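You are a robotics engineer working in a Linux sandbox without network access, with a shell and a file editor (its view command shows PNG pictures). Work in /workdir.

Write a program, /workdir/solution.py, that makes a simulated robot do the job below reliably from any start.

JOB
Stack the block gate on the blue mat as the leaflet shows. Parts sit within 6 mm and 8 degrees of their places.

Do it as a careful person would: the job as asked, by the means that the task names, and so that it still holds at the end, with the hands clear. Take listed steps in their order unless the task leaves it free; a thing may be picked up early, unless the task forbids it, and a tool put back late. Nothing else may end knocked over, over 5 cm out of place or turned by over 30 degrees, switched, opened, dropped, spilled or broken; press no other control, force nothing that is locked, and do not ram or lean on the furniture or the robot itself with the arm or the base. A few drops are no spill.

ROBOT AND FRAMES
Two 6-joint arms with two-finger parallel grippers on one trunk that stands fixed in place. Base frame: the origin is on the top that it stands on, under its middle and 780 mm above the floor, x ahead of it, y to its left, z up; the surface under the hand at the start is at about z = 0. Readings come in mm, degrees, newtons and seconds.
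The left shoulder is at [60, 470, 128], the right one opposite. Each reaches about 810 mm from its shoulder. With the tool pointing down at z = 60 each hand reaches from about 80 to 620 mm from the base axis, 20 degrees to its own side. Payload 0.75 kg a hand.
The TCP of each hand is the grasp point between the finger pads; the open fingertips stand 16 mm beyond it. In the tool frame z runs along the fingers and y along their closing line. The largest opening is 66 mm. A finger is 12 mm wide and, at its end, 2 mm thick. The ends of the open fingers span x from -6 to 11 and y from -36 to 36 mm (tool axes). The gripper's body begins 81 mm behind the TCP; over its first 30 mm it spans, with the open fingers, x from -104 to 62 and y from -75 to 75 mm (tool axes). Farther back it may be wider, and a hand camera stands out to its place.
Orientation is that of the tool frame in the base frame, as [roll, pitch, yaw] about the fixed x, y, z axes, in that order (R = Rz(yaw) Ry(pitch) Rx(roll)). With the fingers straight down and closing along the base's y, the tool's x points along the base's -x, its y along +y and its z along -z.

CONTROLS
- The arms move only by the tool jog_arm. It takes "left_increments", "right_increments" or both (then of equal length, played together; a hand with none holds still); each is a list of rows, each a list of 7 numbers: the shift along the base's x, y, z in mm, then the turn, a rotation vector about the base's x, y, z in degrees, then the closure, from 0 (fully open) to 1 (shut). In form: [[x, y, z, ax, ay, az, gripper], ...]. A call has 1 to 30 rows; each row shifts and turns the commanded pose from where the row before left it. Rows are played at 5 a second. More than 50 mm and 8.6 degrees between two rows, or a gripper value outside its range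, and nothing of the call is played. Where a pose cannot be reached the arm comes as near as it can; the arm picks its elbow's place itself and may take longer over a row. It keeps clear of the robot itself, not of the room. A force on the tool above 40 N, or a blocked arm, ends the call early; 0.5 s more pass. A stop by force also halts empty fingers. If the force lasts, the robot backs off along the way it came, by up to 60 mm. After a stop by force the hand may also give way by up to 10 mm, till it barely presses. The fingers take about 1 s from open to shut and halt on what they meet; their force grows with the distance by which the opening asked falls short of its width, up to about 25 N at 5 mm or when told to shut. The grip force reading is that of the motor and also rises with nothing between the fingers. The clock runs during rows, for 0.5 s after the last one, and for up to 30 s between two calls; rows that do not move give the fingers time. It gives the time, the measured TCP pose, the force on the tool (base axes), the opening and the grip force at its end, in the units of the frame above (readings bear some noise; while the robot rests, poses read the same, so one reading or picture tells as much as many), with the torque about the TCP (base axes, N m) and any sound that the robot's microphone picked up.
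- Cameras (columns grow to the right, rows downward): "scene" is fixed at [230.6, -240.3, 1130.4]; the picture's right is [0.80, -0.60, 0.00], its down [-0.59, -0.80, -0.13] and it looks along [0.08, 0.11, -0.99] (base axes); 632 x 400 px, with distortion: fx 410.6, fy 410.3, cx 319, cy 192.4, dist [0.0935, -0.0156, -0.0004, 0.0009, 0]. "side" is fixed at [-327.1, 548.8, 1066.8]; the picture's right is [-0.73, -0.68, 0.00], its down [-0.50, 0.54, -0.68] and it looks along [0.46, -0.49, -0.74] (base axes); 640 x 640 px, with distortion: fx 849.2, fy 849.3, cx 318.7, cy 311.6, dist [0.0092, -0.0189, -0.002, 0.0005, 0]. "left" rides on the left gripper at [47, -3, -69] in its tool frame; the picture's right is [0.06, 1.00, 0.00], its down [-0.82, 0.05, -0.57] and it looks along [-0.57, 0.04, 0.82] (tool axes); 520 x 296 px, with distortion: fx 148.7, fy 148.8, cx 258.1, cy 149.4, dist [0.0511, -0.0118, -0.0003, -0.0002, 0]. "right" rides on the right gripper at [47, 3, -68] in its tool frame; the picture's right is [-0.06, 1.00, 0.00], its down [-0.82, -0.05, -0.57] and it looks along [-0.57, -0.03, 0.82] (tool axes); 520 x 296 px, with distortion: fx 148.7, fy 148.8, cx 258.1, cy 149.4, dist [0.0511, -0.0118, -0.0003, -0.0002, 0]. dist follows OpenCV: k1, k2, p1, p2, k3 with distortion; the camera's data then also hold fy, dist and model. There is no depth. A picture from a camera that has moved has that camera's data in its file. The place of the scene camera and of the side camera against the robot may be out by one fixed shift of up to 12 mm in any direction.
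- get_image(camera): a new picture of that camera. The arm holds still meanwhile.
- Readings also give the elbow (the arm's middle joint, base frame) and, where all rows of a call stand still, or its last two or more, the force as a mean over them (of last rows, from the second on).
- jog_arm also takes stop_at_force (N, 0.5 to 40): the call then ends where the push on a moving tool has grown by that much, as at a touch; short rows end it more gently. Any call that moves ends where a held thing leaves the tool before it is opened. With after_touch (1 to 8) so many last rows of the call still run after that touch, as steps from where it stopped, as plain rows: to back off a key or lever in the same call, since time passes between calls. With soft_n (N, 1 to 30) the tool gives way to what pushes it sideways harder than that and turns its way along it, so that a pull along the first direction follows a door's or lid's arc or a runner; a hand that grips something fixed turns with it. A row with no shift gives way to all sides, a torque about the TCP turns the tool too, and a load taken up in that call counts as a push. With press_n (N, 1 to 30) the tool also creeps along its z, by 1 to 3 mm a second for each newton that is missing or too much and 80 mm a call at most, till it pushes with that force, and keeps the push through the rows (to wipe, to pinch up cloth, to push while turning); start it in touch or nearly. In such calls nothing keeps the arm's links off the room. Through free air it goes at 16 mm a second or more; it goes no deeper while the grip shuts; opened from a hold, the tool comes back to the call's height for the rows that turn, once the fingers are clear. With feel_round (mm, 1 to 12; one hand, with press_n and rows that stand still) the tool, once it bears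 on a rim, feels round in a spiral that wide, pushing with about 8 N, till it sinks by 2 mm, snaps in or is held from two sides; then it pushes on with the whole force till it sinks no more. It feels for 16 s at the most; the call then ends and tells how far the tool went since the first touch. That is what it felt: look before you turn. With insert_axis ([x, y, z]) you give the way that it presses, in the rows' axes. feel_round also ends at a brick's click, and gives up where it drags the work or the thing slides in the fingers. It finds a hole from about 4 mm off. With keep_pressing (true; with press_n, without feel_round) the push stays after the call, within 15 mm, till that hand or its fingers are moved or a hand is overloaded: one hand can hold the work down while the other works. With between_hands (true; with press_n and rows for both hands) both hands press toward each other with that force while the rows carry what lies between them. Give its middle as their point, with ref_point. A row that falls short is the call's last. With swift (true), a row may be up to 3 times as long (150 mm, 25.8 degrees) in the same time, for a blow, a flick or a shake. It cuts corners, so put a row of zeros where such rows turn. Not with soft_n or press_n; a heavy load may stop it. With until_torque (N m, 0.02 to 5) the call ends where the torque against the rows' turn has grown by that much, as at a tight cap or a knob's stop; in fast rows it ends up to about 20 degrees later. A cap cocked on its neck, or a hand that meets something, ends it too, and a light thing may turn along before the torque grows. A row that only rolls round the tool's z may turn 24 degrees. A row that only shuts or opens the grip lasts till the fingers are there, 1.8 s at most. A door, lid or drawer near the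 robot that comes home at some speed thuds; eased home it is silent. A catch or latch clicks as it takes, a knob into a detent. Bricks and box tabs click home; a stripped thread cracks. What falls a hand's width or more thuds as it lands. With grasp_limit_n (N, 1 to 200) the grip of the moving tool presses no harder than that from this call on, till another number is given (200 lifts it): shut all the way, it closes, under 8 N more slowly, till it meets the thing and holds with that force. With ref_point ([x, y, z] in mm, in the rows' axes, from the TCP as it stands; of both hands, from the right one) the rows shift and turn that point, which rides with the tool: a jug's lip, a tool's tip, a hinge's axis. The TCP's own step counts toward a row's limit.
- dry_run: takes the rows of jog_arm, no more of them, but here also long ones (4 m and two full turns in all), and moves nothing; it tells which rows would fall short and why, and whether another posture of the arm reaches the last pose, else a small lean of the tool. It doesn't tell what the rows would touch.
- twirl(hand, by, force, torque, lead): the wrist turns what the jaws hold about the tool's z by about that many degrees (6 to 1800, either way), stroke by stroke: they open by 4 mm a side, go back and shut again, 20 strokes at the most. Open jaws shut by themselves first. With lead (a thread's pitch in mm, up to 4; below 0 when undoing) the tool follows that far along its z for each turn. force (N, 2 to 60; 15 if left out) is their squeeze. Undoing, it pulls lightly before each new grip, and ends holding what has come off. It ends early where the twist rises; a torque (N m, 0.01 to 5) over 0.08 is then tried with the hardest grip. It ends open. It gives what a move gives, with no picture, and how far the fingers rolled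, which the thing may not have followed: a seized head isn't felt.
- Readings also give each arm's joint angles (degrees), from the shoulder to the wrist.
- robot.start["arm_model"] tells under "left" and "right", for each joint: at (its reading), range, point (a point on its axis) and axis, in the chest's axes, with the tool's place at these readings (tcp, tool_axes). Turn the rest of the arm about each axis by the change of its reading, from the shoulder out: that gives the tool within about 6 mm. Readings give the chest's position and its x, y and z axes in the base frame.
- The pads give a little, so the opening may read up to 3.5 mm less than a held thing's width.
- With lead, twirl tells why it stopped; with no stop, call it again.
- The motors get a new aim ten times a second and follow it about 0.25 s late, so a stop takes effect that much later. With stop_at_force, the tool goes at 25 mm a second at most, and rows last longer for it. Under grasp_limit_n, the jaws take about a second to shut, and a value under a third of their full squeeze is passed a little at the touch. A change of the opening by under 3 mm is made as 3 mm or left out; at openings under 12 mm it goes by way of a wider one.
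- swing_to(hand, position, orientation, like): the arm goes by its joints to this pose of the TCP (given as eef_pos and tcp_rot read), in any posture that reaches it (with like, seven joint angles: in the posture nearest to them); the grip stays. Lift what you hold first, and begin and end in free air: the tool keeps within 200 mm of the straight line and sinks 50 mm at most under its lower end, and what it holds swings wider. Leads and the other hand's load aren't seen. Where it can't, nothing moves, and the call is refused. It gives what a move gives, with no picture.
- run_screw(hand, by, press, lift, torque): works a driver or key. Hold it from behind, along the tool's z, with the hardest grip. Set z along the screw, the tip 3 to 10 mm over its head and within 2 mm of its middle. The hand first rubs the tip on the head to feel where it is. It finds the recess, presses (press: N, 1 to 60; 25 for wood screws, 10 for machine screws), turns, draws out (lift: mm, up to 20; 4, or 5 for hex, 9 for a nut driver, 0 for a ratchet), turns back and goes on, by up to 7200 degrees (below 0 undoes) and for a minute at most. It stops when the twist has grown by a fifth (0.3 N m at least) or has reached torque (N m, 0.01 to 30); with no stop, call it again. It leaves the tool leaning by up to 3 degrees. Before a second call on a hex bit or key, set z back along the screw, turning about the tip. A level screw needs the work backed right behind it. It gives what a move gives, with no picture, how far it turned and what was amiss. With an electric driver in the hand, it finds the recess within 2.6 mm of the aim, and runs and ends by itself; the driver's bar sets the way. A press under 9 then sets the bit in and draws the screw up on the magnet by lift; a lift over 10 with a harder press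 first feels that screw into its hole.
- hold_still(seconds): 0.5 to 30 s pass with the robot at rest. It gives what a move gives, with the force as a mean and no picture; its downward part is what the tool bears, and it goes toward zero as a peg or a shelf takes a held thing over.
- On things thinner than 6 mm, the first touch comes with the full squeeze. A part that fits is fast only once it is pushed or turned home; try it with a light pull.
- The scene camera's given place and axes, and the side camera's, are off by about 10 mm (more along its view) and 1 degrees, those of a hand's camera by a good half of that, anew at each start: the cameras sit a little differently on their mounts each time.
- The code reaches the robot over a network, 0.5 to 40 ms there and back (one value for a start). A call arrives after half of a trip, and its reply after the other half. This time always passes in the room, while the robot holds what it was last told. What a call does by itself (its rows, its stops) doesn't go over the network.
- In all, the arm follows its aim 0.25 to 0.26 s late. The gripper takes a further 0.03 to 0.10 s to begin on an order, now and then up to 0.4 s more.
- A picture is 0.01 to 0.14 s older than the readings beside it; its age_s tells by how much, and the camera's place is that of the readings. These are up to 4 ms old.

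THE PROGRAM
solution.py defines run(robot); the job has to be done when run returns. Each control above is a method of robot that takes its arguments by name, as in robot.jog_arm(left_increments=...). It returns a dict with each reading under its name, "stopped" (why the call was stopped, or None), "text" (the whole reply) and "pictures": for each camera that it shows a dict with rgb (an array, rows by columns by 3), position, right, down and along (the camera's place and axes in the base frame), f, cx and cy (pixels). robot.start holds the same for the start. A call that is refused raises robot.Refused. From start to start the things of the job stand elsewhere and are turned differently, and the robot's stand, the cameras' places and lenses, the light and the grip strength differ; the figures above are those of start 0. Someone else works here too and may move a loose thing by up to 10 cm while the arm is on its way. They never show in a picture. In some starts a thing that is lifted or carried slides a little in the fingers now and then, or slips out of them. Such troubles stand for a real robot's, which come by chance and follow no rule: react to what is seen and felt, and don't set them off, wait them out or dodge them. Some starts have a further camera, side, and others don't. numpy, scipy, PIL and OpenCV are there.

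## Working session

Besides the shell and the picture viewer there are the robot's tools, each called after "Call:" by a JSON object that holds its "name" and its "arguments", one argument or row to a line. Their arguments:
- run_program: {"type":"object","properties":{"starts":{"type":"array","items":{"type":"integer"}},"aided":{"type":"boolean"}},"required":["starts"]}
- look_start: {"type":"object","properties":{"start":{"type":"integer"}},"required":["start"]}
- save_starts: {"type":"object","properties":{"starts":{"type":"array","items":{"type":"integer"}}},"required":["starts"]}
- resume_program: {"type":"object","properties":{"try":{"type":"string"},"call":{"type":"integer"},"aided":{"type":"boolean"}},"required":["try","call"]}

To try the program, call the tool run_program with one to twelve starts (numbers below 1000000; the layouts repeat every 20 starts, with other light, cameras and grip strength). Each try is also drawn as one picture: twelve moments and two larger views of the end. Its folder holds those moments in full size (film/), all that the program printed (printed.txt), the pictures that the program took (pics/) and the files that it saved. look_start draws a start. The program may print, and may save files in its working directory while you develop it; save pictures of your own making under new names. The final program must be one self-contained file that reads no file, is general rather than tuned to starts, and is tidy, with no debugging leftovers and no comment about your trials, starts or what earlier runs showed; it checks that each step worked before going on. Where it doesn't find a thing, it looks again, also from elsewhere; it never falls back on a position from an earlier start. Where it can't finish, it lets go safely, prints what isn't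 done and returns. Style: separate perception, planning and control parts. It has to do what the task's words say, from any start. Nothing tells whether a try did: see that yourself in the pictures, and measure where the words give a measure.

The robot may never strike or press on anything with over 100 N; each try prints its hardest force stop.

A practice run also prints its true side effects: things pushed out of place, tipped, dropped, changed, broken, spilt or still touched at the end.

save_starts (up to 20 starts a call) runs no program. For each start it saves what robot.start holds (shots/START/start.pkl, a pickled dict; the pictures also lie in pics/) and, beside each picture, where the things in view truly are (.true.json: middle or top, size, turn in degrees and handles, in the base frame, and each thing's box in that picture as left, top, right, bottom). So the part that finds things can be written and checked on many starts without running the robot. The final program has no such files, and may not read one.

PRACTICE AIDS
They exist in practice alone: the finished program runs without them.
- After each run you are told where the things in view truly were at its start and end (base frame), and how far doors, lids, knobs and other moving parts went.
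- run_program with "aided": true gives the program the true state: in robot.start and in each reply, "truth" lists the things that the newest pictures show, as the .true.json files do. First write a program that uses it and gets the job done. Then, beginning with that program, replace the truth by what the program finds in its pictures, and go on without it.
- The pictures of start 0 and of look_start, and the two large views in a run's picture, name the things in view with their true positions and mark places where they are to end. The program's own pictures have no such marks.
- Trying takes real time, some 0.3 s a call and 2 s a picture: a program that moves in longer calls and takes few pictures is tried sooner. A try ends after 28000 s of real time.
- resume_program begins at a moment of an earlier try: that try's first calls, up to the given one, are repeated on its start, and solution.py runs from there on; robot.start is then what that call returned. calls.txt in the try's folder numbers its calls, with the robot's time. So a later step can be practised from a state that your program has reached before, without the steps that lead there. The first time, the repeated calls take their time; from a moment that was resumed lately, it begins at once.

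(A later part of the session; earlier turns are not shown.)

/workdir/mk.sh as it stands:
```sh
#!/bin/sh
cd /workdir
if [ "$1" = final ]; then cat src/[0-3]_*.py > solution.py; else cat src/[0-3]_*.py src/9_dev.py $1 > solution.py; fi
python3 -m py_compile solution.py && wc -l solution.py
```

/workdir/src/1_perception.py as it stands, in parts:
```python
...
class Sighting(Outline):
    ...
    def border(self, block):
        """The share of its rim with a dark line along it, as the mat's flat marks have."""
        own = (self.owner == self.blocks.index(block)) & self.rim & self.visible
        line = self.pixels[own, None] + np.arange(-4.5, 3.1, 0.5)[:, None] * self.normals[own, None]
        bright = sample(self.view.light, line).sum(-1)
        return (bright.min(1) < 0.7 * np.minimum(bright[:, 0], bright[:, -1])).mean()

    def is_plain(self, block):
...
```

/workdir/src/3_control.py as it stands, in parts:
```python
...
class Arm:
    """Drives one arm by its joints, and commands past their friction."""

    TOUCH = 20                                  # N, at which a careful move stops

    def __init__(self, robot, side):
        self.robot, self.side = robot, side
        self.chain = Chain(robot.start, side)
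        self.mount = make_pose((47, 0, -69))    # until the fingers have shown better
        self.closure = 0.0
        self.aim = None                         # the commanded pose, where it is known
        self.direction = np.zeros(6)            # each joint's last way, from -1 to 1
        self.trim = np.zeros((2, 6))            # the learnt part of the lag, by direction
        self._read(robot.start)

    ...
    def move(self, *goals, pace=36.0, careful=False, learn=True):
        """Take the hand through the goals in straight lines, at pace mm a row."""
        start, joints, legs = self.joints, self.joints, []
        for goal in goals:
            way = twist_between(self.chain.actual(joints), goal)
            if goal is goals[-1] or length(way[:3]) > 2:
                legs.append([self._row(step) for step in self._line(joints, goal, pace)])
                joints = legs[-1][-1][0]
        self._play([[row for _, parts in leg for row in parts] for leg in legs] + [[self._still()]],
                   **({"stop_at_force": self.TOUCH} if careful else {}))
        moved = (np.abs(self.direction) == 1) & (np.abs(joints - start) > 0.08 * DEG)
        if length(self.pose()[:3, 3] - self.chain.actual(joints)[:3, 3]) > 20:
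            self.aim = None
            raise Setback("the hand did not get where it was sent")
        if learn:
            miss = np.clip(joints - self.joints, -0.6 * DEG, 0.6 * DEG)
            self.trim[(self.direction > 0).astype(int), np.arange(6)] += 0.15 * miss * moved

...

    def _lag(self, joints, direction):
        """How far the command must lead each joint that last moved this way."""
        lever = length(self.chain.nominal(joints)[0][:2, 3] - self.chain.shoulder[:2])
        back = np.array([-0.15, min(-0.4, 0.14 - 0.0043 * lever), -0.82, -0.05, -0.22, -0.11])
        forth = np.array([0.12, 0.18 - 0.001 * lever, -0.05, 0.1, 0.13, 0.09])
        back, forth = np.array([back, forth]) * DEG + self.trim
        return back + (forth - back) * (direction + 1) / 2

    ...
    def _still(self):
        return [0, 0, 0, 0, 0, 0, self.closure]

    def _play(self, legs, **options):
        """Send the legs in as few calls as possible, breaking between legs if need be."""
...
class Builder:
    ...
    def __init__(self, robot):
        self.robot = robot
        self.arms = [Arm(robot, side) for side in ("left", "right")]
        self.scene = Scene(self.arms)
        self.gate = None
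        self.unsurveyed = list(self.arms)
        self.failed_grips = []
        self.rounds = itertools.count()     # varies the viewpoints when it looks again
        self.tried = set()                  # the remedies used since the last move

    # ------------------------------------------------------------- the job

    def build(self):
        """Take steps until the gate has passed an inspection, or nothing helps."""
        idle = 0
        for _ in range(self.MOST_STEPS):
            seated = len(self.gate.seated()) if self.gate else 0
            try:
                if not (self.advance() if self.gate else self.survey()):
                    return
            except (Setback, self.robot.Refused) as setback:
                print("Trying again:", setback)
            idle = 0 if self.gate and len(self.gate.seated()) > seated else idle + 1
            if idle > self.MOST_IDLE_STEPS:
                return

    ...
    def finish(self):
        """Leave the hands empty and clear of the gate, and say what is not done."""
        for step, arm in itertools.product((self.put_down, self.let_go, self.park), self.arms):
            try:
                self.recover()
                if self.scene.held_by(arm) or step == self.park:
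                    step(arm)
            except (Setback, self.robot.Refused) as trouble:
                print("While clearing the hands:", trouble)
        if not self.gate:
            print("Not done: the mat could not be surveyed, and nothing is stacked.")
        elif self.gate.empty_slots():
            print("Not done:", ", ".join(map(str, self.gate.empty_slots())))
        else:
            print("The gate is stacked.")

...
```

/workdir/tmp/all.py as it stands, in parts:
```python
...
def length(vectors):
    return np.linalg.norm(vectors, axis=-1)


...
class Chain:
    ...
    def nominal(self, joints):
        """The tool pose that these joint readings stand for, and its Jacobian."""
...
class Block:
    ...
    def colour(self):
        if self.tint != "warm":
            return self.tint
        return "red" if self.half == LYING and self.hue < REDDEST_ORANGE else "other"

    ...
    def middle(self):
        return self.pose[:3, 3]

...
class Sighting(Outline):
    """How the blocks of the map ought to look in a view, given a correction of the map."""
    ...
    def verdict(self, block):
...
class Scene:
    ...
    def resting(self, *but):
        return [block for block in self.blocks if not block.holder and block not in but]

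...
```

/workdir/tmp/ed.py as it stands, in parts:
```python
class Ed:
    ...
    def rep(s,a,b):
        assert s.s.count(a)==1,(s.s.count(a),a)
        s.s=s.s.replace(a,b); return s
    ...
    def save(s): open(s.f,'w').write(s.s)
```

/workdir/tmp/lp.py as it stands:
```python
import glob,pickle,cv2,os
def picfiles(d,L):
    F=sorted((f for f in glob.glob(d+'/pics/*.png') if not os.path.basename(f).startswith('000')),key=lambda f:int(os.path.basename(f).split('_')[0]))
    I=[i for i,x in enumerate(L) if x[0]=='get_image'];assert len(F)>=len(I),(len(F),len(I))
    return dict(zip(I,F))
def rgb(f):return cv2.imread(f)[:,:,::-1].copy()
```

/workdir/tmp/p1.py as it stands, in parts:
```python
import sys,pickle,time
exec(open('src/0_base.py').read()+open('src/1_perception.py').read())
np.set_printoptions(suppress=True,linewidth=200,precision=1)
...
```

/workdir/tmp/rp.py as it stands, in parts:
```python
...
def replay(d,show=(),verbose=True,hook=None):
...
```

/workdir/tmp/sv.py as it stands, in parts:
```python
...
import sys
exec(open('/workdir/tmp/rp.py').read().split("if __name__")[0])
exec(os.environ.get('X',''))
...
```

Call:
{"name": "run_program", "arguments": {
  "starts": [1015,1018,1013,1019,1004,1012]
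}}

```text
start 1015: the program ran to its end; ended at 433 s after 326 calls; force stops 0; side effects: none; picture: runs/012_start1015/film.png
truly, at the start (base frame, mm): green block middle [272.0, 2.0, 15.0], turned 170.0 degrees; purple block middle [479.0, -233.0, 15.0], turned -161.0 degrees; purple block middle [410.0, -313.0, 15.0], turned 159.0 degrees; green block middle [326.0, 311.0, 15.0], turned 179.0 degrees; green block middle [532.0, -348.0, 15.0], turned 178.0 degrees; long blue block middle [480.0, -174.0, 30.0], turned 144.0 degrees; long blue block middle [324.0, 261.0, 30.0], turned -171.0 degrees; long blue block middle [423.0, -156.0, 30.0], turned -127.0 degrees; long red block middle [335.0, -346.0, 15.0], turned -155.0 degrees; long red block middle [238.0, -315.0, 15.0], turned 150.0 degrees; green block middle [255.0, 229.0, 15.0], turned 174.0 degrees; purple block middle [252.0, 184.0, 15.0], turned 176.0 degrees; purple block middle [191.0, 168.0, 15.0], turned -179.0 degrees; green block middle [259.0, 294.0, 15.0], turned -154.0 degrees; long orange block middle [301.0, -152.0, 15.0], turned -179.0 degrees; round peg middle [415.0, 235.0, 30.0], turned -180.0 degrees
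truly, at the end (base frame, mm): green block middle [272.0, 2.0, 15.0], turned 170.0 degrees; purple block middle [264.0, -45.0, 135.0], turned 169.0 degrees; purple block middle [264.0, -44.0, 15.0], turned 169.0 degrees; green block middle [287.0, 80.0, 15.0], turned 170.0 degrees; green block middle [257.0, -76.0, 15.0], turned -101.0 degrees; long blue block middle [264.0, -45.0, 60.0], turned 170.0 degrees; long blue block middle [280.0, 47.0, 60.0], turned 169.0 degrees; long blue block middle [272.0, 2.0, 60.0], turned -10.0 degrees; long red block middle [266.0, -30.0, 105.0], turned -11.0 degrees; long red block middle [278.0, 32.0, 105.0], turned 170.0 degrees; green block middle [273.0, 2.0, 135.0], turned 170.0 degrees; purple block middle [281.0, 47.0, 135.0], turned 170.0 degrees; purple block middle [281.0, 47.0, 15.0], turned 79.0 degrees; green block middle [272.0, 2.0, 165.0], turned 169.0 degrees; block scale tare button middle [199.0, 415.0, 19.0], slid to -0.0 (shut 0.0, open 2.0); round peg middle [415.0, 300.0, 30.0], turned -180.0 degrees
truly, parts that move: block scale tare button slides from 0 (shut) to 2 (open) mm: -0 at the start, -0 to -0 on the way, -0 at the end
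The gate is stacked.

start 1018: the program ran to its end; ended at 251 s after 183 calls; force stops 0; side effects: blue block is still touched; picture: runs/012_start1018/film.png
truly, at the start (base frame, mm): green block middle [311.0, 9.0, 15.0], turned 175.0 degrees; purple block middle [572.0, -316.0, 15.0], turned 147.0 degrees; purple block middle [465.0, -219.0, 15.0], turned 150.0 degrees; green block middle [256.0, 291.0, 15.0], turned 160.0 degrees; green block middle [478.0, -378.0, 15.0], turned -167.0 degrees; long blue block middle [492.0, -115.0, 30.0], turned -153.0 degrees; long blue block middle [367.0, 174.0, 30.0], turned -166.0 degrees; long blue block middle [406.0, -188.0, 30.0], turned -158.0 degrees; long red block middle [370.0, -310.0, 15.0], turned -179.0 degrees; long red block middle [249.0, -264.0, 15.0], turned -150.0 degrees; green block middle [271.0, 233.0, 15.0], turned -180.0 degrees; purple block middle [272.0, 188.0, 15.0], turned -178.0 degrees; purple block middle [174.0, 309.0, 15.0], turned 179.0 degrees; green block middle [182.0, 167.0, 15.0], turned 171.0 degrees; long orange block middle [301.0, -152.0, 15.0], turned -179.0 degrees; round peg middle [415.0, 300.0, 30.0], turned 180.0 degrees
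truly, at the end (base frame, mm): green block middle [311.0, 9.0, 15.0], turned 175.0 degrees; purple block middle [572.0, -316.0, 15.0], turned 147.0 degrees; purple block middle [306.0, -38.0, 15.0], turned -95.0 degrees; green block middle [256.0, 291.0, 15.0], turned 160.0 degrees; green block middle [304.0, -72.0, 15.0], turned 175.0 degrees; long blue block middle [310.0, 8.0, 60.0], turned -95.0 degrees; long blue block middle [314.0, 54.0, 60.0], turned 175.0 degrees; long blue block middle [299.0, -126.0, 82.0], turned 175.0 degrees; long red block middle [370.0, -310.0, 15.0], turned -179.0 degrees; long red block middle [249.0, -264.0, 15.0], turned -150.0 degrees; green block middle [318.0, 87.0, 15.0], turned 175.0 degrees; purple block middle [314.0, 54.0, 15.0], turned 175.0 degrees; purple block middle [174.0, 309.0, 15.0], turned 179.0 degrees; green block middle [182.0, 167.0, 15.0], turned 171.0 degrees; long orange block middle [301.0, -152.0, 15.0], turned -179.0 degrees; round peg middle [415.0, 300.0, 30.0], turned 180.0 degrees
truly, parts that move: block scale tare button slides from 0 (shut) to 2 (open) mm: -0 at the start, -0 to -0 on the way, -0 at the end
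    self._discover(view)
    ~~~~~~~~~~~~~~^^^^^^
  File "solution.py", line 785, in _discover
    self._admit(view, camera, name, seed, 0.77)
    ~~~~~~~~~~~^^^^^^^^^^^^^^^^^^^^^^^^^^^^^^^^
  File "solution.py", line 816, in _admit
    trials = [self._try_out(view, block) for block in self._guesses(view, camera, name, seed)]
              ~~~~~~~~~~~~~^^^^^^^^^^^^^
  File "solution.py", line 839, in _try_out
    return sighting.verdict(block), sighting.border(block), block, fit
                                    ~~~~~~~~~~~~~~~^^^^^^^
  File "solution.py", line 555, in border
    bright = sample(self.view.light, line).sum(-1)
             ~~~~~~^^^^^^^^^^^^^^^^^^^^^^^
  File "solution.py", line 212, in sample
    rows = pixels.reshape(len(pixels), -1, 2).astype(np.float32)
           ~~~~~~~~~~~~~~^^^^^^^^^^^^^^^^^^^^
ValueError: cannot reshape array of size 0 into shape (0,newaxis,2)

start 1013: the program ran to its end; ended at 254 s after 188 calls; force stops 0; side effects: blue block is still touched; picture: runs/012_start1013/film.png
truly, at the start (base frame, mm): green block middle [315.0, 23.0, 15.0], turned 176.0 degrees; purple block middle [489.0, -277.0, 15.0], turned 172.0 degrees; purple block middle [463.0, -387.0, 15.0], turned -156.0 degrees; green block middle [262.0, 309.0, 15.0], turned -167.0 degrees; green block middle [386.0, -367.0, 15.0], turned -156.0 degrees; long blue block middle [554.0, -214.0, 30.0], turned -154.0 degrees; long blue block middle [349.0, 219.0, 30.0], turned -138.0 degrees; long blue block middle [434.0, -140.0, 30.0], turned 178.0 degrees; long red block middle [339.0, -449.0, 15.0], turned -178.0 degrees; long red block middle [234.0, -338.0, 15.0], turned -155.0 degrees; green block middle [272.0, 246.0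, 15.0], turned -179.0 degrees; purple block middle [273.0, 202.0, 15.0], turned -177.0 degrees; purple block middle [171.0, 310.0, 15.0], turned 169.0 degrees; green block middle [212.0, 254.0, 15.0], turned 167.0 degrees; long orange block middle [301.0, -152.0, 15.0], turned -179.0 degrees; round peg middle [415.0, 235.0, 30.0], turned 180.0 degrees
truly, at the end (base frame, mm): green block middle [315.0, 23.0, 15.0], turned 176.0 degrees; purple block middle [312.0, -24.0, 15.0], turned 176.0 degrees; purple block middle [463.0, -387.0, 15.0], turned -156.0 degrees; green block middle [262.0, 309.0, 15.0], turned -167.0 degrees; green block middle [310.0, -58.0, 15.0], turned -94.0 degrees; long blue block middle [306.0, -112.0, 77.0], turned -94.0 degrees; long blue block middle [318.0, 69.0, 60.0], turned 177.0 degrees; long blue block middle [314.0, 22.0, 60.0], turned -94.0 degrees; long red block middle [339.0, -449.0, 15.0], turned -178.0 degrees; long red block middle [234.0, -338.0, 15.0], turned -155.0 degrees; green block middle [272.0, 246.0, 15.0], turned -179.0 degrees; purple block middle [273.0, 202.0, 15.0], turned -177.0 degrees; purple block middle [318.0, 68.0, 15.0], turned 86.0 degrees; green block middle [320.0, 101.0, 15.0], turned 86.0 degrees; long orange block middle [301.0, -152.0, 15.0], turned -179.0 degrees; block scale tare button middle [199.0, 415.0, 19.0], slid to -0.0 (shut 0.0, open 2.0)
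truly, parts that move: block scale tare button slides from 0 (shut) to 2 (open) mm: -0 at the start, -0 to -0 on the way, -0 at the end
    self._discover(view)
    ~~~~~~~~~~~~~~^^^^^^
  File "solution.py", line 785, in _discover
    self._admit(view, camera, name, seed, 0.77)
    ~~~~~~~~~~~^^^^^^^^^^^^^^^^^^^^^^^^^^^^^^^^
  File "solution.py", line 816, in _admit
    trials = [self._try_out(view, block) for block in self._guesses(view, camera, name, seed)]
              ~~~~~~~~~~~~~^^^^^^^^^^^^^
  File "solution.py", line 839, in _try_out
    return sighting.verdict(block), sighting.border(block), block, fit
                                    ~~~~~~~~~~~~~~~^^^^^^^
  File "solution.py", line 555, in border
    bright = sample(self.view.light, line).sum(-1)
             ~~~~~~^^^^^^^^^^^^^^^^^^^^^^^
  File "solution.py", line 212, in sample
    rows = pixels.reshape(len(pixels), -1, 2).astype(np.float32)
           ~~~~~~~~~~~~~~^^^^^^^^^^^^^^^^^^^^
ValueError: cannot reshape array of size 0 into shape (0,newaxis,2)

start 1019: the program ran to its end; ended at 453 s after 345 calls; force stops 0; side effects: none; picture: runs/012_start1019/film.png
truly, at the start (base frame, mm): green block middle [322.0, 20.0, 15.0], turned -178.0 degrees; purple block middle [501.0, -348.0, 15.0], turned -170.0 degrees; purple block middle [438.0, -269.0, 15.0], turned 169.0 degrees; green block middle [356.0, 222.0, 15.0], turned -178.0 degrees; green block middle [430.0, -330.0, 15.0], turned 160.0 degrees; long blue block middle [561.0, -245.0, 30.0], turned 148.0 degrees; long blue block middle [337.0, 294.0, 30.0], turned -150.0 degrees; long blue block middle [394.0, -112.0, 30.0], turned -167.0 degrees; long red block middle [343.0, -348.0, 15.0], turned 163.0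 degrees; long red block middle [253.0, -331.0, 15.0], turned -141.0 degrees; green block middle [257.0, 239.0, 15.0], turned -173.0 degrees; purple block middle [263.0, 195.0, 15.0], turned -171.0 degrees; purple block middle [237.0, 307.0, 15.0], turned -172.0 degrees; green block middle [201.0, 190.0, 15.0], turned -162.0 degrees; long orange block middle [301.0, -152.0, 15.0], turned -179.0 degrees; round peg middle [415.0, 235.0, 30.0], turned 180.0 degrees
truly, at the end (base frame, mm): green block middle [322.0, 21.0, 15.0], turned -178.0 degrees; purple block middle [323.0, -27.0, 15.0], turned -88.0 degrees; purple block middle [323.0, -26.0, 135.0], turned -88.0 degrees; green block middle [322.0, 21.0, 135.0], turned 92.0 degrees; green block middle [325.0, -59.0, 15.0], turned -178.0 degrees; long blue block middle [324.0, -26.0, 60.0], turned -88.0 degrees; long blue block middle [320.0, 66.0, 60.0], turned -178.0 degrees; long blue block middle [322.0, 19.0, 60.0], turned -88.0 degrees; long red block middle [324.0, -12.0, 105.0], turned -178.0 degrees; long red block middle [321.0, 51.0, 105.0], turned -178.0 degrees; green block middle [319.0, 99.0, 15.0], turned -178.0 degrees; purple block middle [320.0, 67.0, 135.0], turned 92.0 degrees; purple block middle [320.0, 67.0, 15.0], turned -178.0 degrees; green block middle [322.0, 20.0, 165.0], turned -178.0 degrees; block scale tare button middle [199.0, 415.0, 19.0], slid to -0.0 (shut 0.0, open 2.0); round peg middle [415.0, 300.0, 30.0], turned 180.0 degrees
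truly, parts that move: block scale tare button slides from 0 (shut) to 2 (open) mm: -0 at the start, -0 to -0 on the way, -0 at the end
Trying again: stopped in row 2 (right hand): the force on the tool changed by as much as was asked; the commanded pose now lies on the row's line, as far along as the tool got
Trying again: stopped in row 2 (right hand): the force on the tool changed by as much as was asked; the commanded pose now lies on the row's line, as far along as the tool got
The gate is stacked.

start 1004: the program ran to its end; ended at 429 s after 321 calls; force stops 0; side effects: none; picture: runs/012_start1004/film.png
truly, at the start (base frame, mm): green block middle [293.0, 13.0, 15.0], turned 173.0 degrees; purple block middle [457.0, -283.0, 15.0], turned -178.0 degrees; purple block middle [367.0, -230.0, 15.0], turned 172.0 degrees; green block middle [314.0, 184.0, 15.0], turned 173.0 degrees; green block middle [504.0, -317.0, 15.0], turned -178.0 degrees; long blue block middle [502.0, -167.0, 30.0], turned 151.0 degrees; long blue block middle [350.0, 298.0, 30.0], turned -166.0 degrees; long blue block middle [369.0, -114.0, 30.0], turned -149.0 degrees; long red block middle [405.0, -351.0, 15.0], turned 159.0 degrees; long red block middle [236.0, -270.0, 15.0], turned 175.0 degrees; green block middle [265.0, 239.0, 15.0], turned 177.0 degrees; purple block middle [264.0, 195.0, 15.0], turned 179.0 degrees; purple block middle [286.0, 300.0, 15.0], turned -169.0 degrees; green block middle [196.0, 264.0, 15.0], turned 170.0 degrees; block box lid middle [498.0, 450.0, 72.0], turned to -0.0 degrees (shut 0.0, open 104.0); round peg middle [415.0, 300.0, 30.0], turned 180.0 degrees
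truly, at the end (base frame, mm): green block middle [294.0, 14.0, 15.0], turned 173.0 degrees; purple block middle [288.0, -33.0, 135.0], turned -98.0 degrees; purple block middle [287.0, -33.0, 15.0], turned -98.0 degrees; green block middle [304.0, 92.0, 15.0], turned 83.0 degrees; green block middle [284.0, -66.0, 15.0], turned -98.0 degrees; long blue block middle [288.0, -33.0, 60.0], turned 172.0 degrees; long blue block middle [300.0, 58.0, 60.0], turned 83.0 degrees; long blue block middle [294.0, 12.0, 60.0], turned -97.0 degrees; long red block middle [297.0, 44.0, 105.0], turned 173.0 degrees; long red block middle [289.0, -19.0, 105.0], turned 173.0 degrees; green block middle [294.0, 14.0, 135.0], turned 172.0 degrees; purple block middle [299.0, 60.0, 135.0], turned 173.0 degrees; purple block middle [300.0, 60.0, 15.0], turned 82.0 degrees; green block middle [293.0, 15.0, 165.0], turned 83.0 degrees; block scale tare button middle [199.0, 415.0, 19.0], slid to -0.0 (shut 0.0, open 2.0); round peg middle [415.0, 300.0, 30.0], turned 180.0 degrees
truly, parts that move: block box lid turns from 0 (shut) to 104 (open) degrees: -0 at the start, -0 to -0 on the way, -0 at the end; block scale tare button slides from 0 (shut) to 2 (open) mm: -0 at the start, -0 to -0 on the way, -0 at the end
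The gate is stacked.

start 1012: the program ran to its end; ended at 457 s after 337 calls; force stops 0; side effects: none; picture: runs/012_start1012/film.png
truly, at the start (base frame, mm): green block middle [293.0, -2.0, 15.0], turned 175.0 degrees; purple block middle [406.0, -345.0, 15.0], turned -170.0 degrees; purple block middle [379.0, -229.0, 15.0], turned 163.0 degrees; green block middle [286.0, 328.0, 15.0], turned -151.0 degrees; green block middle [540.0, -349.0, 15.0], turned -170.0 degrees; long blue block middle [561.0, -130.0, 30.0], turned -162.0 degrees; long blue block middle [341.0, 209.0, 30.0], turned 152.0 degrees; long blue block middle [467.0, -151.0, 30.0], turned -138.0 degrees; long red block middle [300.0, -409.0, 15.0], turned -171.0 degrees; long red block middle [351.0, -318.0, 15.0], turned 170.0 degrees; green block middle [255.0, 222.0, 15.0], turned 180.0 degrees; purple block middle [255.0, 177.0, 15.0], turned -178.0 degrees; purple block middle [265.0, 273.0, 15.0], turned 164.0 degrees; green block middle [164.0, 181.0, 15.0], turned -178.0 degrees; round peg middle [415.0, 235.0, 30.0], turned 180.0 degrees; long orange block middle [301.0, -152.0, 15.0], turned -179.0 degrees
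truly, at the end (base frame, mm): green block middle [294.0, -2.0, 15.0], turned 175.0 degrees; purple block middle [289.0, -49.0, 135.0], turned -96.0 degrees; purple block middle [290.0, -50.0, 15.0], turned -95.0 degrees; green block middle [294.0, -2.0, 165.0], turned 85.0 degrees; green block middle [286.0, -81.0, 15.0], turned -95.0 degrees; long blue block middle [289.0, -48.0, 60.0], turned -95.0 degrees; long blue block middle [297.0, 45.0, 60.0], turned 85.0 degrees; long blue block middle [293.0, -4.0, 60.0], turned -95.0 degrees; long red block middle [296.0, 29.0, 105.0], turned 175.0 degrees; long red block middle [290.0, -35.0, 105.0], turned -4.0 degrees; green block middle [300.0, 77.0, 15.0], turned 175.0 degrees; purple block middle [297.0, 44.0, 15.0], turned 175.0 degrees; purple block middle [297.0, 43.0, 135.0], turned 175.0 degrees; green block middle [292.0, -2.0, 135.0], turned -95.0 degrees; orange block middle [400.0, -446.0, 15.0], turned -179.0 degrees; long orange block middle [301.0, -152.0, 15.0], turned -179.0 degrees
truly, parts that move: block scale tare button slides from 0 (shut) to 2 (open) mm: -0 at the start, -0 to -0 on the way, -0 at the end
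lution.py", line 761, in _try_rival
    if not self._admit(view, sighting.camera, block.tint, seed, least_merit):
           ~~~~~~~~~~~^^^^^^^^^^^^^^^^^^^^^^^^^^^^^^^^^^^^^^^^^^^^^^^^^^^^^^
  File "solution.py", line 816, in _admit
    trials = [self._try_out(view, block) for block in self._guesses(view, camera, name, seed)]
              ~~~~~~~~~~~~~^^^^^^^^^^^^^
  File "solution.py", line 839, in _try_out
    return sighting.verdict(block), sighting.border(block), block, fit
                                    ~~~~~~~~~~~~~~~^^^^^^^
  File "solution.py", line 555, in border
    bright = sample(self.view.light, line).sum(-1)
             ~~~~~~^^^^^^^^^^^^^^^^^^^^^^^
  File "solution.py", line 212, in sample
    rows = pixels.reshape(len(pixels), -1, 2).astype(np.float32)
           ~~~~~~~~~~~~~~^^^^^^^^^^^^^^^^^^^^
ValueError: cannot reshape array of size 0 into shape (0,newaxis,2)
```

```bash
cd /workdir; export OMP_NUM_THREADS=1 OPENBLAS_NUM_THREADS=1; cat > tmp/st.py <<'E'
import pickle,sys,numpy as np
np.set_printoptions(suppress=True,linewidth=200,precision=1)
for d in sys.argv[1:]:
    L,E,T=pickle.load(open(d+'/log.pkl','rb'))
    for i,(n,k,r) in enumerate(L):
        if r.get('stopped'):
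            side=[x for x in k if x.endswith('increments')][0].split('_')[0]
            print(d,i,r['stopped'][:40]);print(np.array(k[side+'_increments']))
            for j in range(i-4,i+2):
                if side+'_eef_pos' in L[j][2]:print('  ',j,L[j][0],L[j][1].get('stop_at_force'),L[j][2]['t'],L[j][2][side+'_eef_pos'],L[j][2][side+'_contact_force'],L[j][2][side+'_grip_width'])
E
python3 tmp/st.py runs/012_start*
```

```text
runs/012_start1019 234 stopped in row 2 (right hand): the force
[[ -1.5  -1.3   4.8   1.2  -0.7  -0.3   1. ]
 [  1.7  -0.1 -14.9  -0.1  -0.1  -0.3   1. ]
 [  1.2   0.3 -27.2  -1.6   0.9  -0.2   1. ]
 [  0.4  -0.1  -4.5  -0.   -0.   -0.1   1. ]
 [  0.    0.    0.    0.    0.    0.    1. ]]
   230 jog_arm None 304.6 [320.2, -96.9, 162.8] [-7.3, -8.5, -3.6] 28.8
   232 jog_arm None 306.8 [318.4, -12.2, 158.0] [-9.1, -13.9, -4.9] 28.8
   234 jog_arm 20 308.2 [318.0, -12.1, 144.1] [6.6, 11.0, 2.1] 28.8
   235 jog_arm None 309.3 [318.0, -13.2, 198.6] [-9.5, -15.0, -7.8] 28.8
runs/012_start1019 242 stopped in row 2 (right hand): the force
[[ -1.2  -1.3   4.9   1.3  -0.8  -0.3   1. ]
 [  1.4  -0.1 -15.1  -0.    0.2  -0.3   1. ]
 [  0.6   0.5 -27.4  -1.6   1.   -0.1   1. ]
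 [  0.2  -0.1  -4.5  -0.    0.   -0.1   1. ]
 [  0.    0.    0.    0.    0.    0.    1. ]]
   238 jog_arm None 312.5 [321.7, -98.6, 165.0] [8.9, 12.2, 1.5] 28.8
   240 jog_arm None 314.5 [318.4, -12.3, 158.6] [-8.8, -15.2, -5.2] 28.8
   242 jog_arm 20 315.9 [318.5, -12.0, 144.8] [6.7, 12.6, 1.6] 28.8
   243 jog_arm None 317.0 [318.1, -14.1, 197.9] [-9.2, -15.3, -6.3] 28.8
```

View /workdir/runs/012_start1019/film.png

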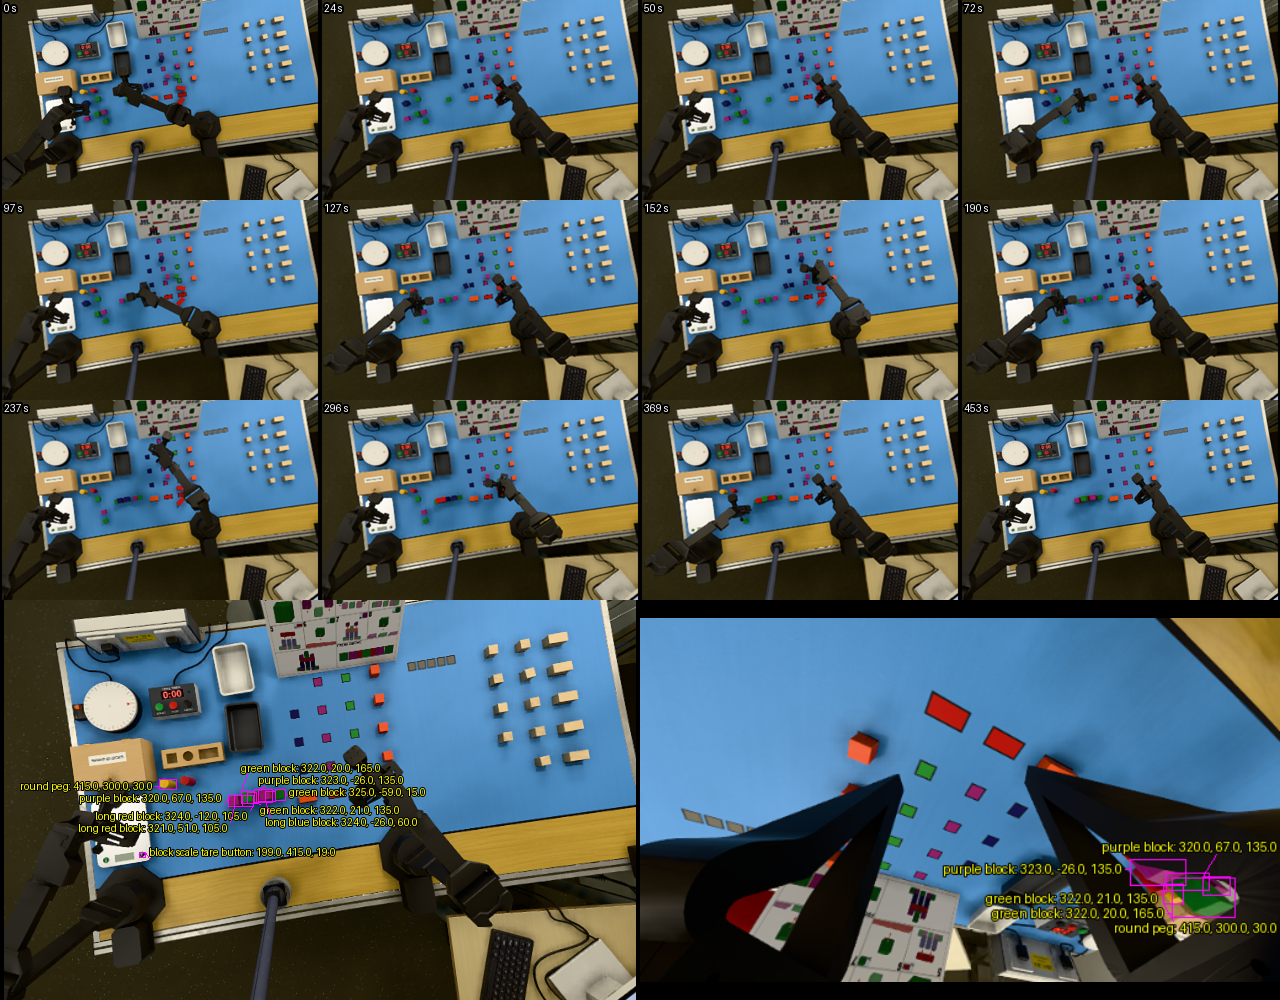

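```bash
cd /workdir; export OMP_NUM_THREADS=1 OPENBLAS_NUM_THREADS=1; cat > tmp/st2.py <<'E'
import pickle,sys,numpy as np
np.set_printoptions(suppress=True,linewidth=200,precision=1)
R=[]
for d in sys.argv[1:]:
    L,E,T=pickle.load(open(d+'/log.pkl','rb'));last={}
    for i,(n,k,r) in enumerate(L):
        if n=='jog_arm' and k.get('stop_at_force'):
            side=[x for x in k if x.endswith('increments')][0].split('_')[0]
            f0=np.array(last[side]);f1=np.array(r[side+'_contact_force']);rows=np.array(k[side+'_increments'])
            R.append((np.linalg.norm(f1-f0),d[-4:],i,side[0],f0,f1,rows[0,:3],rows[1,:3],bool(r['stopped']),r[side+'_eef_pos'],np.linalg.norm(f1)-np.linalg.norm(f0)))
        for s in('left','right'):
            if s+'_contact_force' in r:last[s]=r[s+'_contact_force']
R.sort(key=lambda x:-x[0]);print(len(R),np.percentile([x[0] for x in R],[10,50,75,90]))
for x in R[:32]:print('%.0f'%x[0],*x[1:-1],'%.0f'%x[-1])
E
python3 tmp/st2.py runs/012_start*
```

```text
238 [ 1.  10.7 15.  18.6]
35 1019 333 l [-9.2 13.9 -6.6] [ 10.3 -13.9   3.7] [ 0.8  3.5 -2.2] [0.1 0.1 1.2] False [320.3, 20.0, 184.6] -0
33 1019 242 r [ -8.8 -15.2  -5.2] [ 6.7 12.6  1.6] [-1.2 -1.3  4.9] [  1.4  -0.1 -15.1] True [318.5, -12.0, 144.8] -4
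30 1019 234 r [ -9.1 -13.9  -4.9] [ 6.6 11.   2.1] [-1.5 -1.3  4.8] [  1.7  -0.1 -14.9] True [318.0, -12.1, 144.1] -4
29 1004 267 l [-4.8 11.1 -3.9] [  7.6 -14.6   1.6] [1.4 3.5 4.9] [ 0.7 -0.  -2.7] False [303.7, 57.7, 150.0] 4
29 1012 305 r [ -6.9 -13.6  -3.7] [ 6.4 11.6  1.9] [-1.3 -2.5 -1.7] [-0.3 -0.5 -0. ] False [287.4, -45.5, 147.9] -2
24 1012 214 r [ -7.8 -16.3  -3.7] [2.8 3.8 3. ] [-1.4 -2.1 -9.6] [-0.4  0.6 -3.1] False [296.2, 36.7, 118.1] -13
23 1004 288 r [ -7.  -15.7  -6.2] [1.7 2.9 5.1] [ 0.2 -1.8 -9.6] [ 0.3  0.  -2.7] False [296.2, -35.2, 147.6] -12
22 1018 152 r [-13.9 -12.6  -4.3] [1.7 0.8 3.8] [ -0.9  -2.2 -12.9] [ -0.6   0.4 -15.1] False [495.4, -119.4, 86.2] -15
21 1012 172 r [ -8.  -15.8  -2.7] [0.6 2.2 4.4] [ 0.7 -2.4 -9.7] [ 1.  -0.3 -2.8] False [291.4, 0.5, 84.7] -13
21 1004 173 r [-14.9  -9.5  -3.9] [1.8 0.7 4.1] [ -1.8  -1.6 -11.6] [ -1.2   2.2 -15.2] False [504.9, -168.8, 82.0] -14
21 1012 160 r [-12.5 -11.   -2.9] [2.6 1.5 4.4] [ -2.1  -0.7 -12.1] [  0.4  -0.2 -15.6] False [468.2, -147.3, 85.8] -12
21 1015 314 l [-6.2 14.3 -6.1] [ 0.7 -2.2  4.7] [ -0.7   1.8 -10.8] [ 0.3 -0.5 -2.8] False [266.4, -10.3, 180.2] -12
21 1012 263 l [-8.1 14.5 -5.2] [ 1.  -1.9  3.9] [ -0.8   1.6 -10.8] [ 0.4 -0.4 -3.2] False [292.1, 1.2, 151.9] -13
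21 1015 271 l [-6.5 13.6 -4.5] [ 2.  -3.4  4. ] [-0.   1.8 -9.9] [-0.4  0.4 -2.7] False [277.5, 35.4, 145.0] -10
21 1015 167 r [ -7.2 -14.6  -2.3] [0.9 3.4 4.1] [-0.9 -0.8 -8.7] [-0.  -0.1 -2.9] False [275.2, 1.8, 89.1] -11
21 1004 204 r [ -6.3 -14.9  -3.6] [1.5 2.8 3.9] [ -1.8  -1.7 -10.3] [-0.1  0.4 -2.8] False [302.6, 43.9, 114.2] -12
20 1012 283 l [-8.1 12.8 -5.4] [ 0.7 -2.4  4.6] [ -0.1   2.3 -10.4] [ 0.6  0.2 -3.5] False [295.6, 44.3, 153.0] -11
20 1015 177 r [-12.9  -8.7  -4. ] [1.9 1.  5. ] [ -1.3  -1.1 -11.6] [ -1.5   2.3 -16.2] False [482.6, -172.5, 86.1] -11
20 1018 141 l [-7.2 12.7 -2.2] [ 2.8 -3.   4.3] [ -1.4   2.3 -10.2] [ 0.2 -0.3 -3.4] False [311.7, 46.9, 86.9] -9
19 1015 251 l [-6.4 14.3 -4.4] [ 0.1 -2.2  3.4] [  1.5   3.  -10.3] [ 0.6  0.2 -3.1] False [266.8, -8.7, 149.7] -12
19 1018 53 l [-7.6 12.8 -3. ] [ 1.1 -2.3  4.4] [ -1.5   2.9 -10.3] [  1.1   0.5 -11.9] False [312.2, 50.6, 28.9] -10
19 1012 242 r [ -6.9 -12.9  -4.4] [0.8 1.7 4.6] [-1.  -3.  -9.1] [ -0.1   0.2 -11.3] False [289.6, -35.4, 119.6] -10
19 1019 312 r [ -7.1 -12.   -4.1] [2.8 1.9 3.6] [-0.9 -1.6 -8.9] [-0.  -0.  -3.4] False [320.5, -23.4, 153.6] -10
19 1015 208 r [ -6.9 -16.5  -4.3] [-0.1 -0.7  2.9] [-0.4 -1.2 -9.8] [ 0.7  0.1 -3. ] False [281.2, 36.3, 121.3] -15
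19 1019 147 l [-7.8 12.2 -2.6] [ 2.4 -1.5  4.6] [ -2.    2.4 -11.2] [-0.2 -0.5 -3.4] False [318.2, 63.4, 89.5] -9
19 1004 75 r [ -6.3 -13.   -2. ] [1.2 2.5 4.8] [ -0.9  -3.6 -12.4] [ -0.5   0.5 -13.9] False [294.9, -36.6, 27.6] -9
18 1019 179 r [-13.6  -6.8  -3.2] [1.2 1.  4.6] [ -1.2   0.  -11.5] [  0.7   0.1 -16.3] False [559.8, -247.6, 87.0] -11
18 1013 170 r [ -7.2 -12.4  -1.6] [1.9 2.8 2.8] [-0.8 -1.9 -8.4] [ 0.2  0.4 -2. ] False [311.1, 26.9, 87.1] -10
18 1013 180 r [-13.9  -6.3  -3.9] [ 1.1 -1.3  5.2] [ -1.1  -0.6 -11. ] [ -0.8   1.6 -15.7] False [554.6, -211.7, 88.5] -10
18 1013 148 l [-7.1 12.  -3.4] [ 1.1 -2.   4.9] [-1.7  2.8 -9.5] [ 0.2 -0.2 -2.5] False [316.7, 61.6, 84.9] -9
18 1018 163 r [ -7.9 -13.4  -2.5] [0.6 1.7 2.9] [ -2.4  -3.2 -10.8] [-0.   0.8 -2.9] False [312.0, 1.0, 86.3] -12
18 1012 115 r [-14.   -2.4  -1.9] [2.4 1.2 4.3] [ -2.3  -0.5 -12.4] [  0.   -0.2 -14.8] False [542.2, -348.3, 58.0] -9
```

```bash
cd /workdir; export OMP_NUM_THREADS=1 OPENBLAS_NUM_THREADS=1; python3 - <<'E'
import sys;sys.path.insert(0,'tmp')
from ed import Ed
Ed('src/1_perception.py').rep('''    rows = pixels.reshape(len(pixels), -1, 2).astype(np.float32)
    if not rows.size:
        return np.zeros(pixels.shape[:-1] + image.shape[2:], np.float32)
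    values = cv2.remap(image, rows, None, cv2.INTER_LINEAR)
    return values.reshape(pixels.shape[:-1] + image.shape[2:])
''','''    shape = pixels.shape[:-1] + image.shape[2:]
    if not pixels.size:
        return np.zeros(shape, np.float32)
    rows = pixels.reshape(len(pixels), -1, 2).astype(np.float32)
    return cv2.remap(image, rows, None, cv2.INTER_LINEAR).reshape(shape)
''').rep('''        return (bright.min(1) < 0.7 * np.minimum(bright[:, 0], bright[:, -1])).mean()
''','''        dark = bright.min(1) < 0.7 * np.minimum(bright[:, 0], bright[:, -1])
        return dark.sum() / max(len(dark), 1)
''').save()
Ed('src/3_control.py').rep('''
    TOUCH = 20                                  # N, at which a careful move stops

    def __init__(self, robot, side):''','''
    def __init__(self, robot, side):''').rep('''        self._play([[row for _, parts in leg for row in parts] for leg in legs] + [[self._still()]],
                   **({"stop_at_force": self.TOUCH} if careful else {}))
''','''        # A stretched arm is softer, and more friction shows in its force reading.
        guard = {"stop_at_force": float(np.clip(self._lever(joints) / 13, 20, 38))} if careful else {}
        self._play([[row for _, parts in leg for row in parts] for leg in legs] + [[self._still()]], **guard)
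''').rep('''    def _lag(self, joints, direction):
        """How far the command must lead each joint that last moved this way."""
        lever = length(self.chain.nominal(joints)[0][:2, 3] - self.chain.shoulder[:2])
''','''    def _lever(self, joints):
        return length(self.chain.nominal(joints)[0][:2, 3] - self.chain.shoulder[:2])

    def _lag(self, joints, direction):
        """How far the command must lead each joint that last moved this way."""
        lever = self._lever(joints)
''').rep('''        self.tried = set()                  # the remedies used since the last move
''','''        self.tried = set()                  # the remedies used since the last move
        self.troubles = (Setback, robot.Refused, ValueError, cv2.error)
''').rep('except (Setback, self.robot.Refused) as setback:\n                print("Trying again:", setback)','except self.troubles as trouble:\n                print("Trying again:", trouble)'
).rep('except (Setback, self.robot.Refused) as trouble:','except self.troubles as trouble:').save()
E
./mk.sh; (python3 tmp/rp.py runs/012_start{1013,1018,1012} > tmp/o1 2>&1 &  python3 tmp/rp.py runs/012_start{1004,1015,1019} > tmp/o2 2>&1; wait); cat tmp/o1 tmp/o2
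```

```text
1776 solution.py
runs/012_start1013 
runs/012_start1018 129:-r[438,232,15]
runs/012_start1012 
runs/012_start1004 
runs/012_start1015 
runs/012_start1019 
```

```bash
cd /workdir; export OMP_NUM_THREADS=1 OPENBLAS_NUM_THREADS=1; cat tmp/sv.py; cat tmp/x_adm2.py; cat > tmp/gh.py <<'E'
exec(open('/workdir/tmp/rp.py').read().split("if __name__")[0])
for d in sys.argv[1:]:
    seen={};out=[]
    def hook(i,sc,v,L):
        for b in sc.resting():
            if b.tint=='warm' and b.middle[1]>120 and b.foot<1:
                V=Sighting(sc,v,np.zeros(len(sc.covariance))).verdict(b)
                if V.share>.3:out.append('%d:%s%s%s %d/%d/%d/%d hue %.2f'%(i,b.colour[0],b.half[1:],b.middle.round().astype(int).tolist(),V.share*10,V.fill*100,V.match*100,V.snug*100,b.hue))
    replay(d,(),False,hook);print(d,*out[:12],sep='\n   ')
E
python3 tmp/gh.py runs/012_start1018
```

```text
# map after the survey against the truth
import sys
exec(open('/workdir/tmp/rp.py').read().split("if __name__")[0])
exec(os.environ.get('X',''))
class Done(Exception):pass
tot=[0,0,0]
for d in sys.argv[1:]:
    L,E,T=pickle.load(open(d+'/log.pkl','rb'));V=[x for x in T if x[0]=='take_in'];r0=next(x[1] for x in V if x[2][1]=='right');N=sum(x[1]<=r0 for x in V);cnt=[0];S=[]
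    def hook(i,sc,v,L):
        cnt[0]+=1
        if cnt[0]==N:S.append(sc);raise Done
    try:replay(d,verbose=False,hook=hook)
    except Done:pass
    sc=S[0];from truth import truth
    TT=[t for t in truth(int(d.split('start')[1])%20) if any(c in t['name'] for c in('green','purple','blue','red','long orange'))]
    if not any('orange' in t['name'] for t in TT):TT.append(dict(name='long orange block',centre=[301,-152,15],yaw=0))
    miss=[];used=[];bad=[]
    for t in TT:
        c=[b for b in sc.blocks if (b.colour in t['name'] or b.colour=='other' and 'orange' in t['name'] and b.half==LYING) and length(b.middle-t['centre'])<16]
        if c:
            used+=c[:1];e=wrapped(yaw_of(c[0].pose)-t['yaw']*DEG,np.pi/2)/DEG
            if abs(e)>5:bad.append('%s yaw%.0f'%(c[0].colour,e))
        else:
            k=[round(m,2) for m,b in getattr(sc,'clues',[]) if length(b.middle[:2]-t['centre'][:2])<35 and (b.colour in t['name'] or b.colour=='other' and 'orange' in t['name'])]
            miss.append('%s%s clue%s'%(t['name'][:-6],np.array(t['centre'][:2]).astype(int),max(k,default='-')))
    ex=['%s%s%s'%(b.colour,b.half[1:],b.middle[:2].astype(int)) for b in sc.blocks if b not in used and not(b.half==CUBE and b.middle[1]<-430)]
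    tot[0]+=len(miss);tot[1]+=len(ex);tot[2]+=len(bad)
    if miss or ex or bad:print(d[5:],'MISS',miss,'EXTRA',ex,bad)
print('missing, extra, bad',tot)
_ad=Scene._admit;_ti=Scene.take_in;CNT=[0];WANT=eval(os.environ.get('W','()'))
def ti(s,v):CNT[0]+=1;_ti(s,v)
Scene.take_in=ti
def ad(s,view,camera,name,seed,lm):
    if CNT[0] in WANT and name==os.environ.get('N','warm'):
        print('view',CNT[0],'seed',seed,'least %.2f'%lm)
        tint=s._unexplained(view,camera,name)
        for half in SHAPES[name]:
            st=view.lens.point_at_height(camera,seed,half[2])
            if st is None:continue
            sc,pose=match_box(view.lens,camera,tint,half,st);b=Block(name,half,pose);s.add(b,s.FOUND);fit=s._fit(view,[b]);S=Sighting(s,view,fit[0]);V=S.verdict(b)
            print('   ',half,'%.2f'%sc,pose[:2,3],'%.0f'%(yaw_of(pose)/DEG),'->',S.poses[-1][:2,3],'%.0f'%(yaw_of(S.poses[-1])/DEG),'share %.2f fill %.2f match %.2f snug %.2f merit %.2f border %.2f'%(V.share,V.fill,V.match,V.snug,V.merit,S.border(b)));s.remove(b)
    return _ad(s,view,camera,name,seed,lm)
Scene._admit=ad
runs/012_start1018
   14:r(30, 15)[438, 230, 15] 10/100/61/75 hue 0.10
   16:r(30, 15)[438, 231, 15] 10/70/29/38 hue 0.10
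   41:r(30, 15)[438, 232, 15] 10/99/27/18 hue 0.10
   43:r(30, 15)[438, 232, 15] 5/100/35/14 hue 0.10
   47:r(30, 15)[438, 232, 15] 6/100/36/11 hue 0.10
   74:r(30, 15)[438, 232, 15] 3/65/15/25 hue 0.10
   81:r(30, 15)[438, 232, 15] 6/61/16/13 hue 0.10
   85:r(30, 15)[438, 232, 15] 10/76/14/6 hue 0.10
   88:r(30, 15)[438, 232, 15] 8/89/21/15 hue 0.10
   92:r(30, 15)[438, 232, 15] 9/90/16/10 hue 0.10
   94:r(30, 15)[438, 232, 15] 6/98/32/17 hue 0.10
   118:r(30, 15)[438, 232, 15] 6/64/20/22 hue 0.10
```

```bash
cd /workdir; export OMP_NUM_THREADS=1 OPENBLAS_NUM_THREADS=1; S='(14,16,41,85)' python3 tmp/rp.py runs/012_start1018; python3 tmp/sv.py runs/012_*
```

```text
runs/012_start1018 129:-r[438,232,15]
012_start1018 MISS [] EXTRA ['red(30, 15)[439 232]'] []
missing, extra, bad [0, 1, 0]
```

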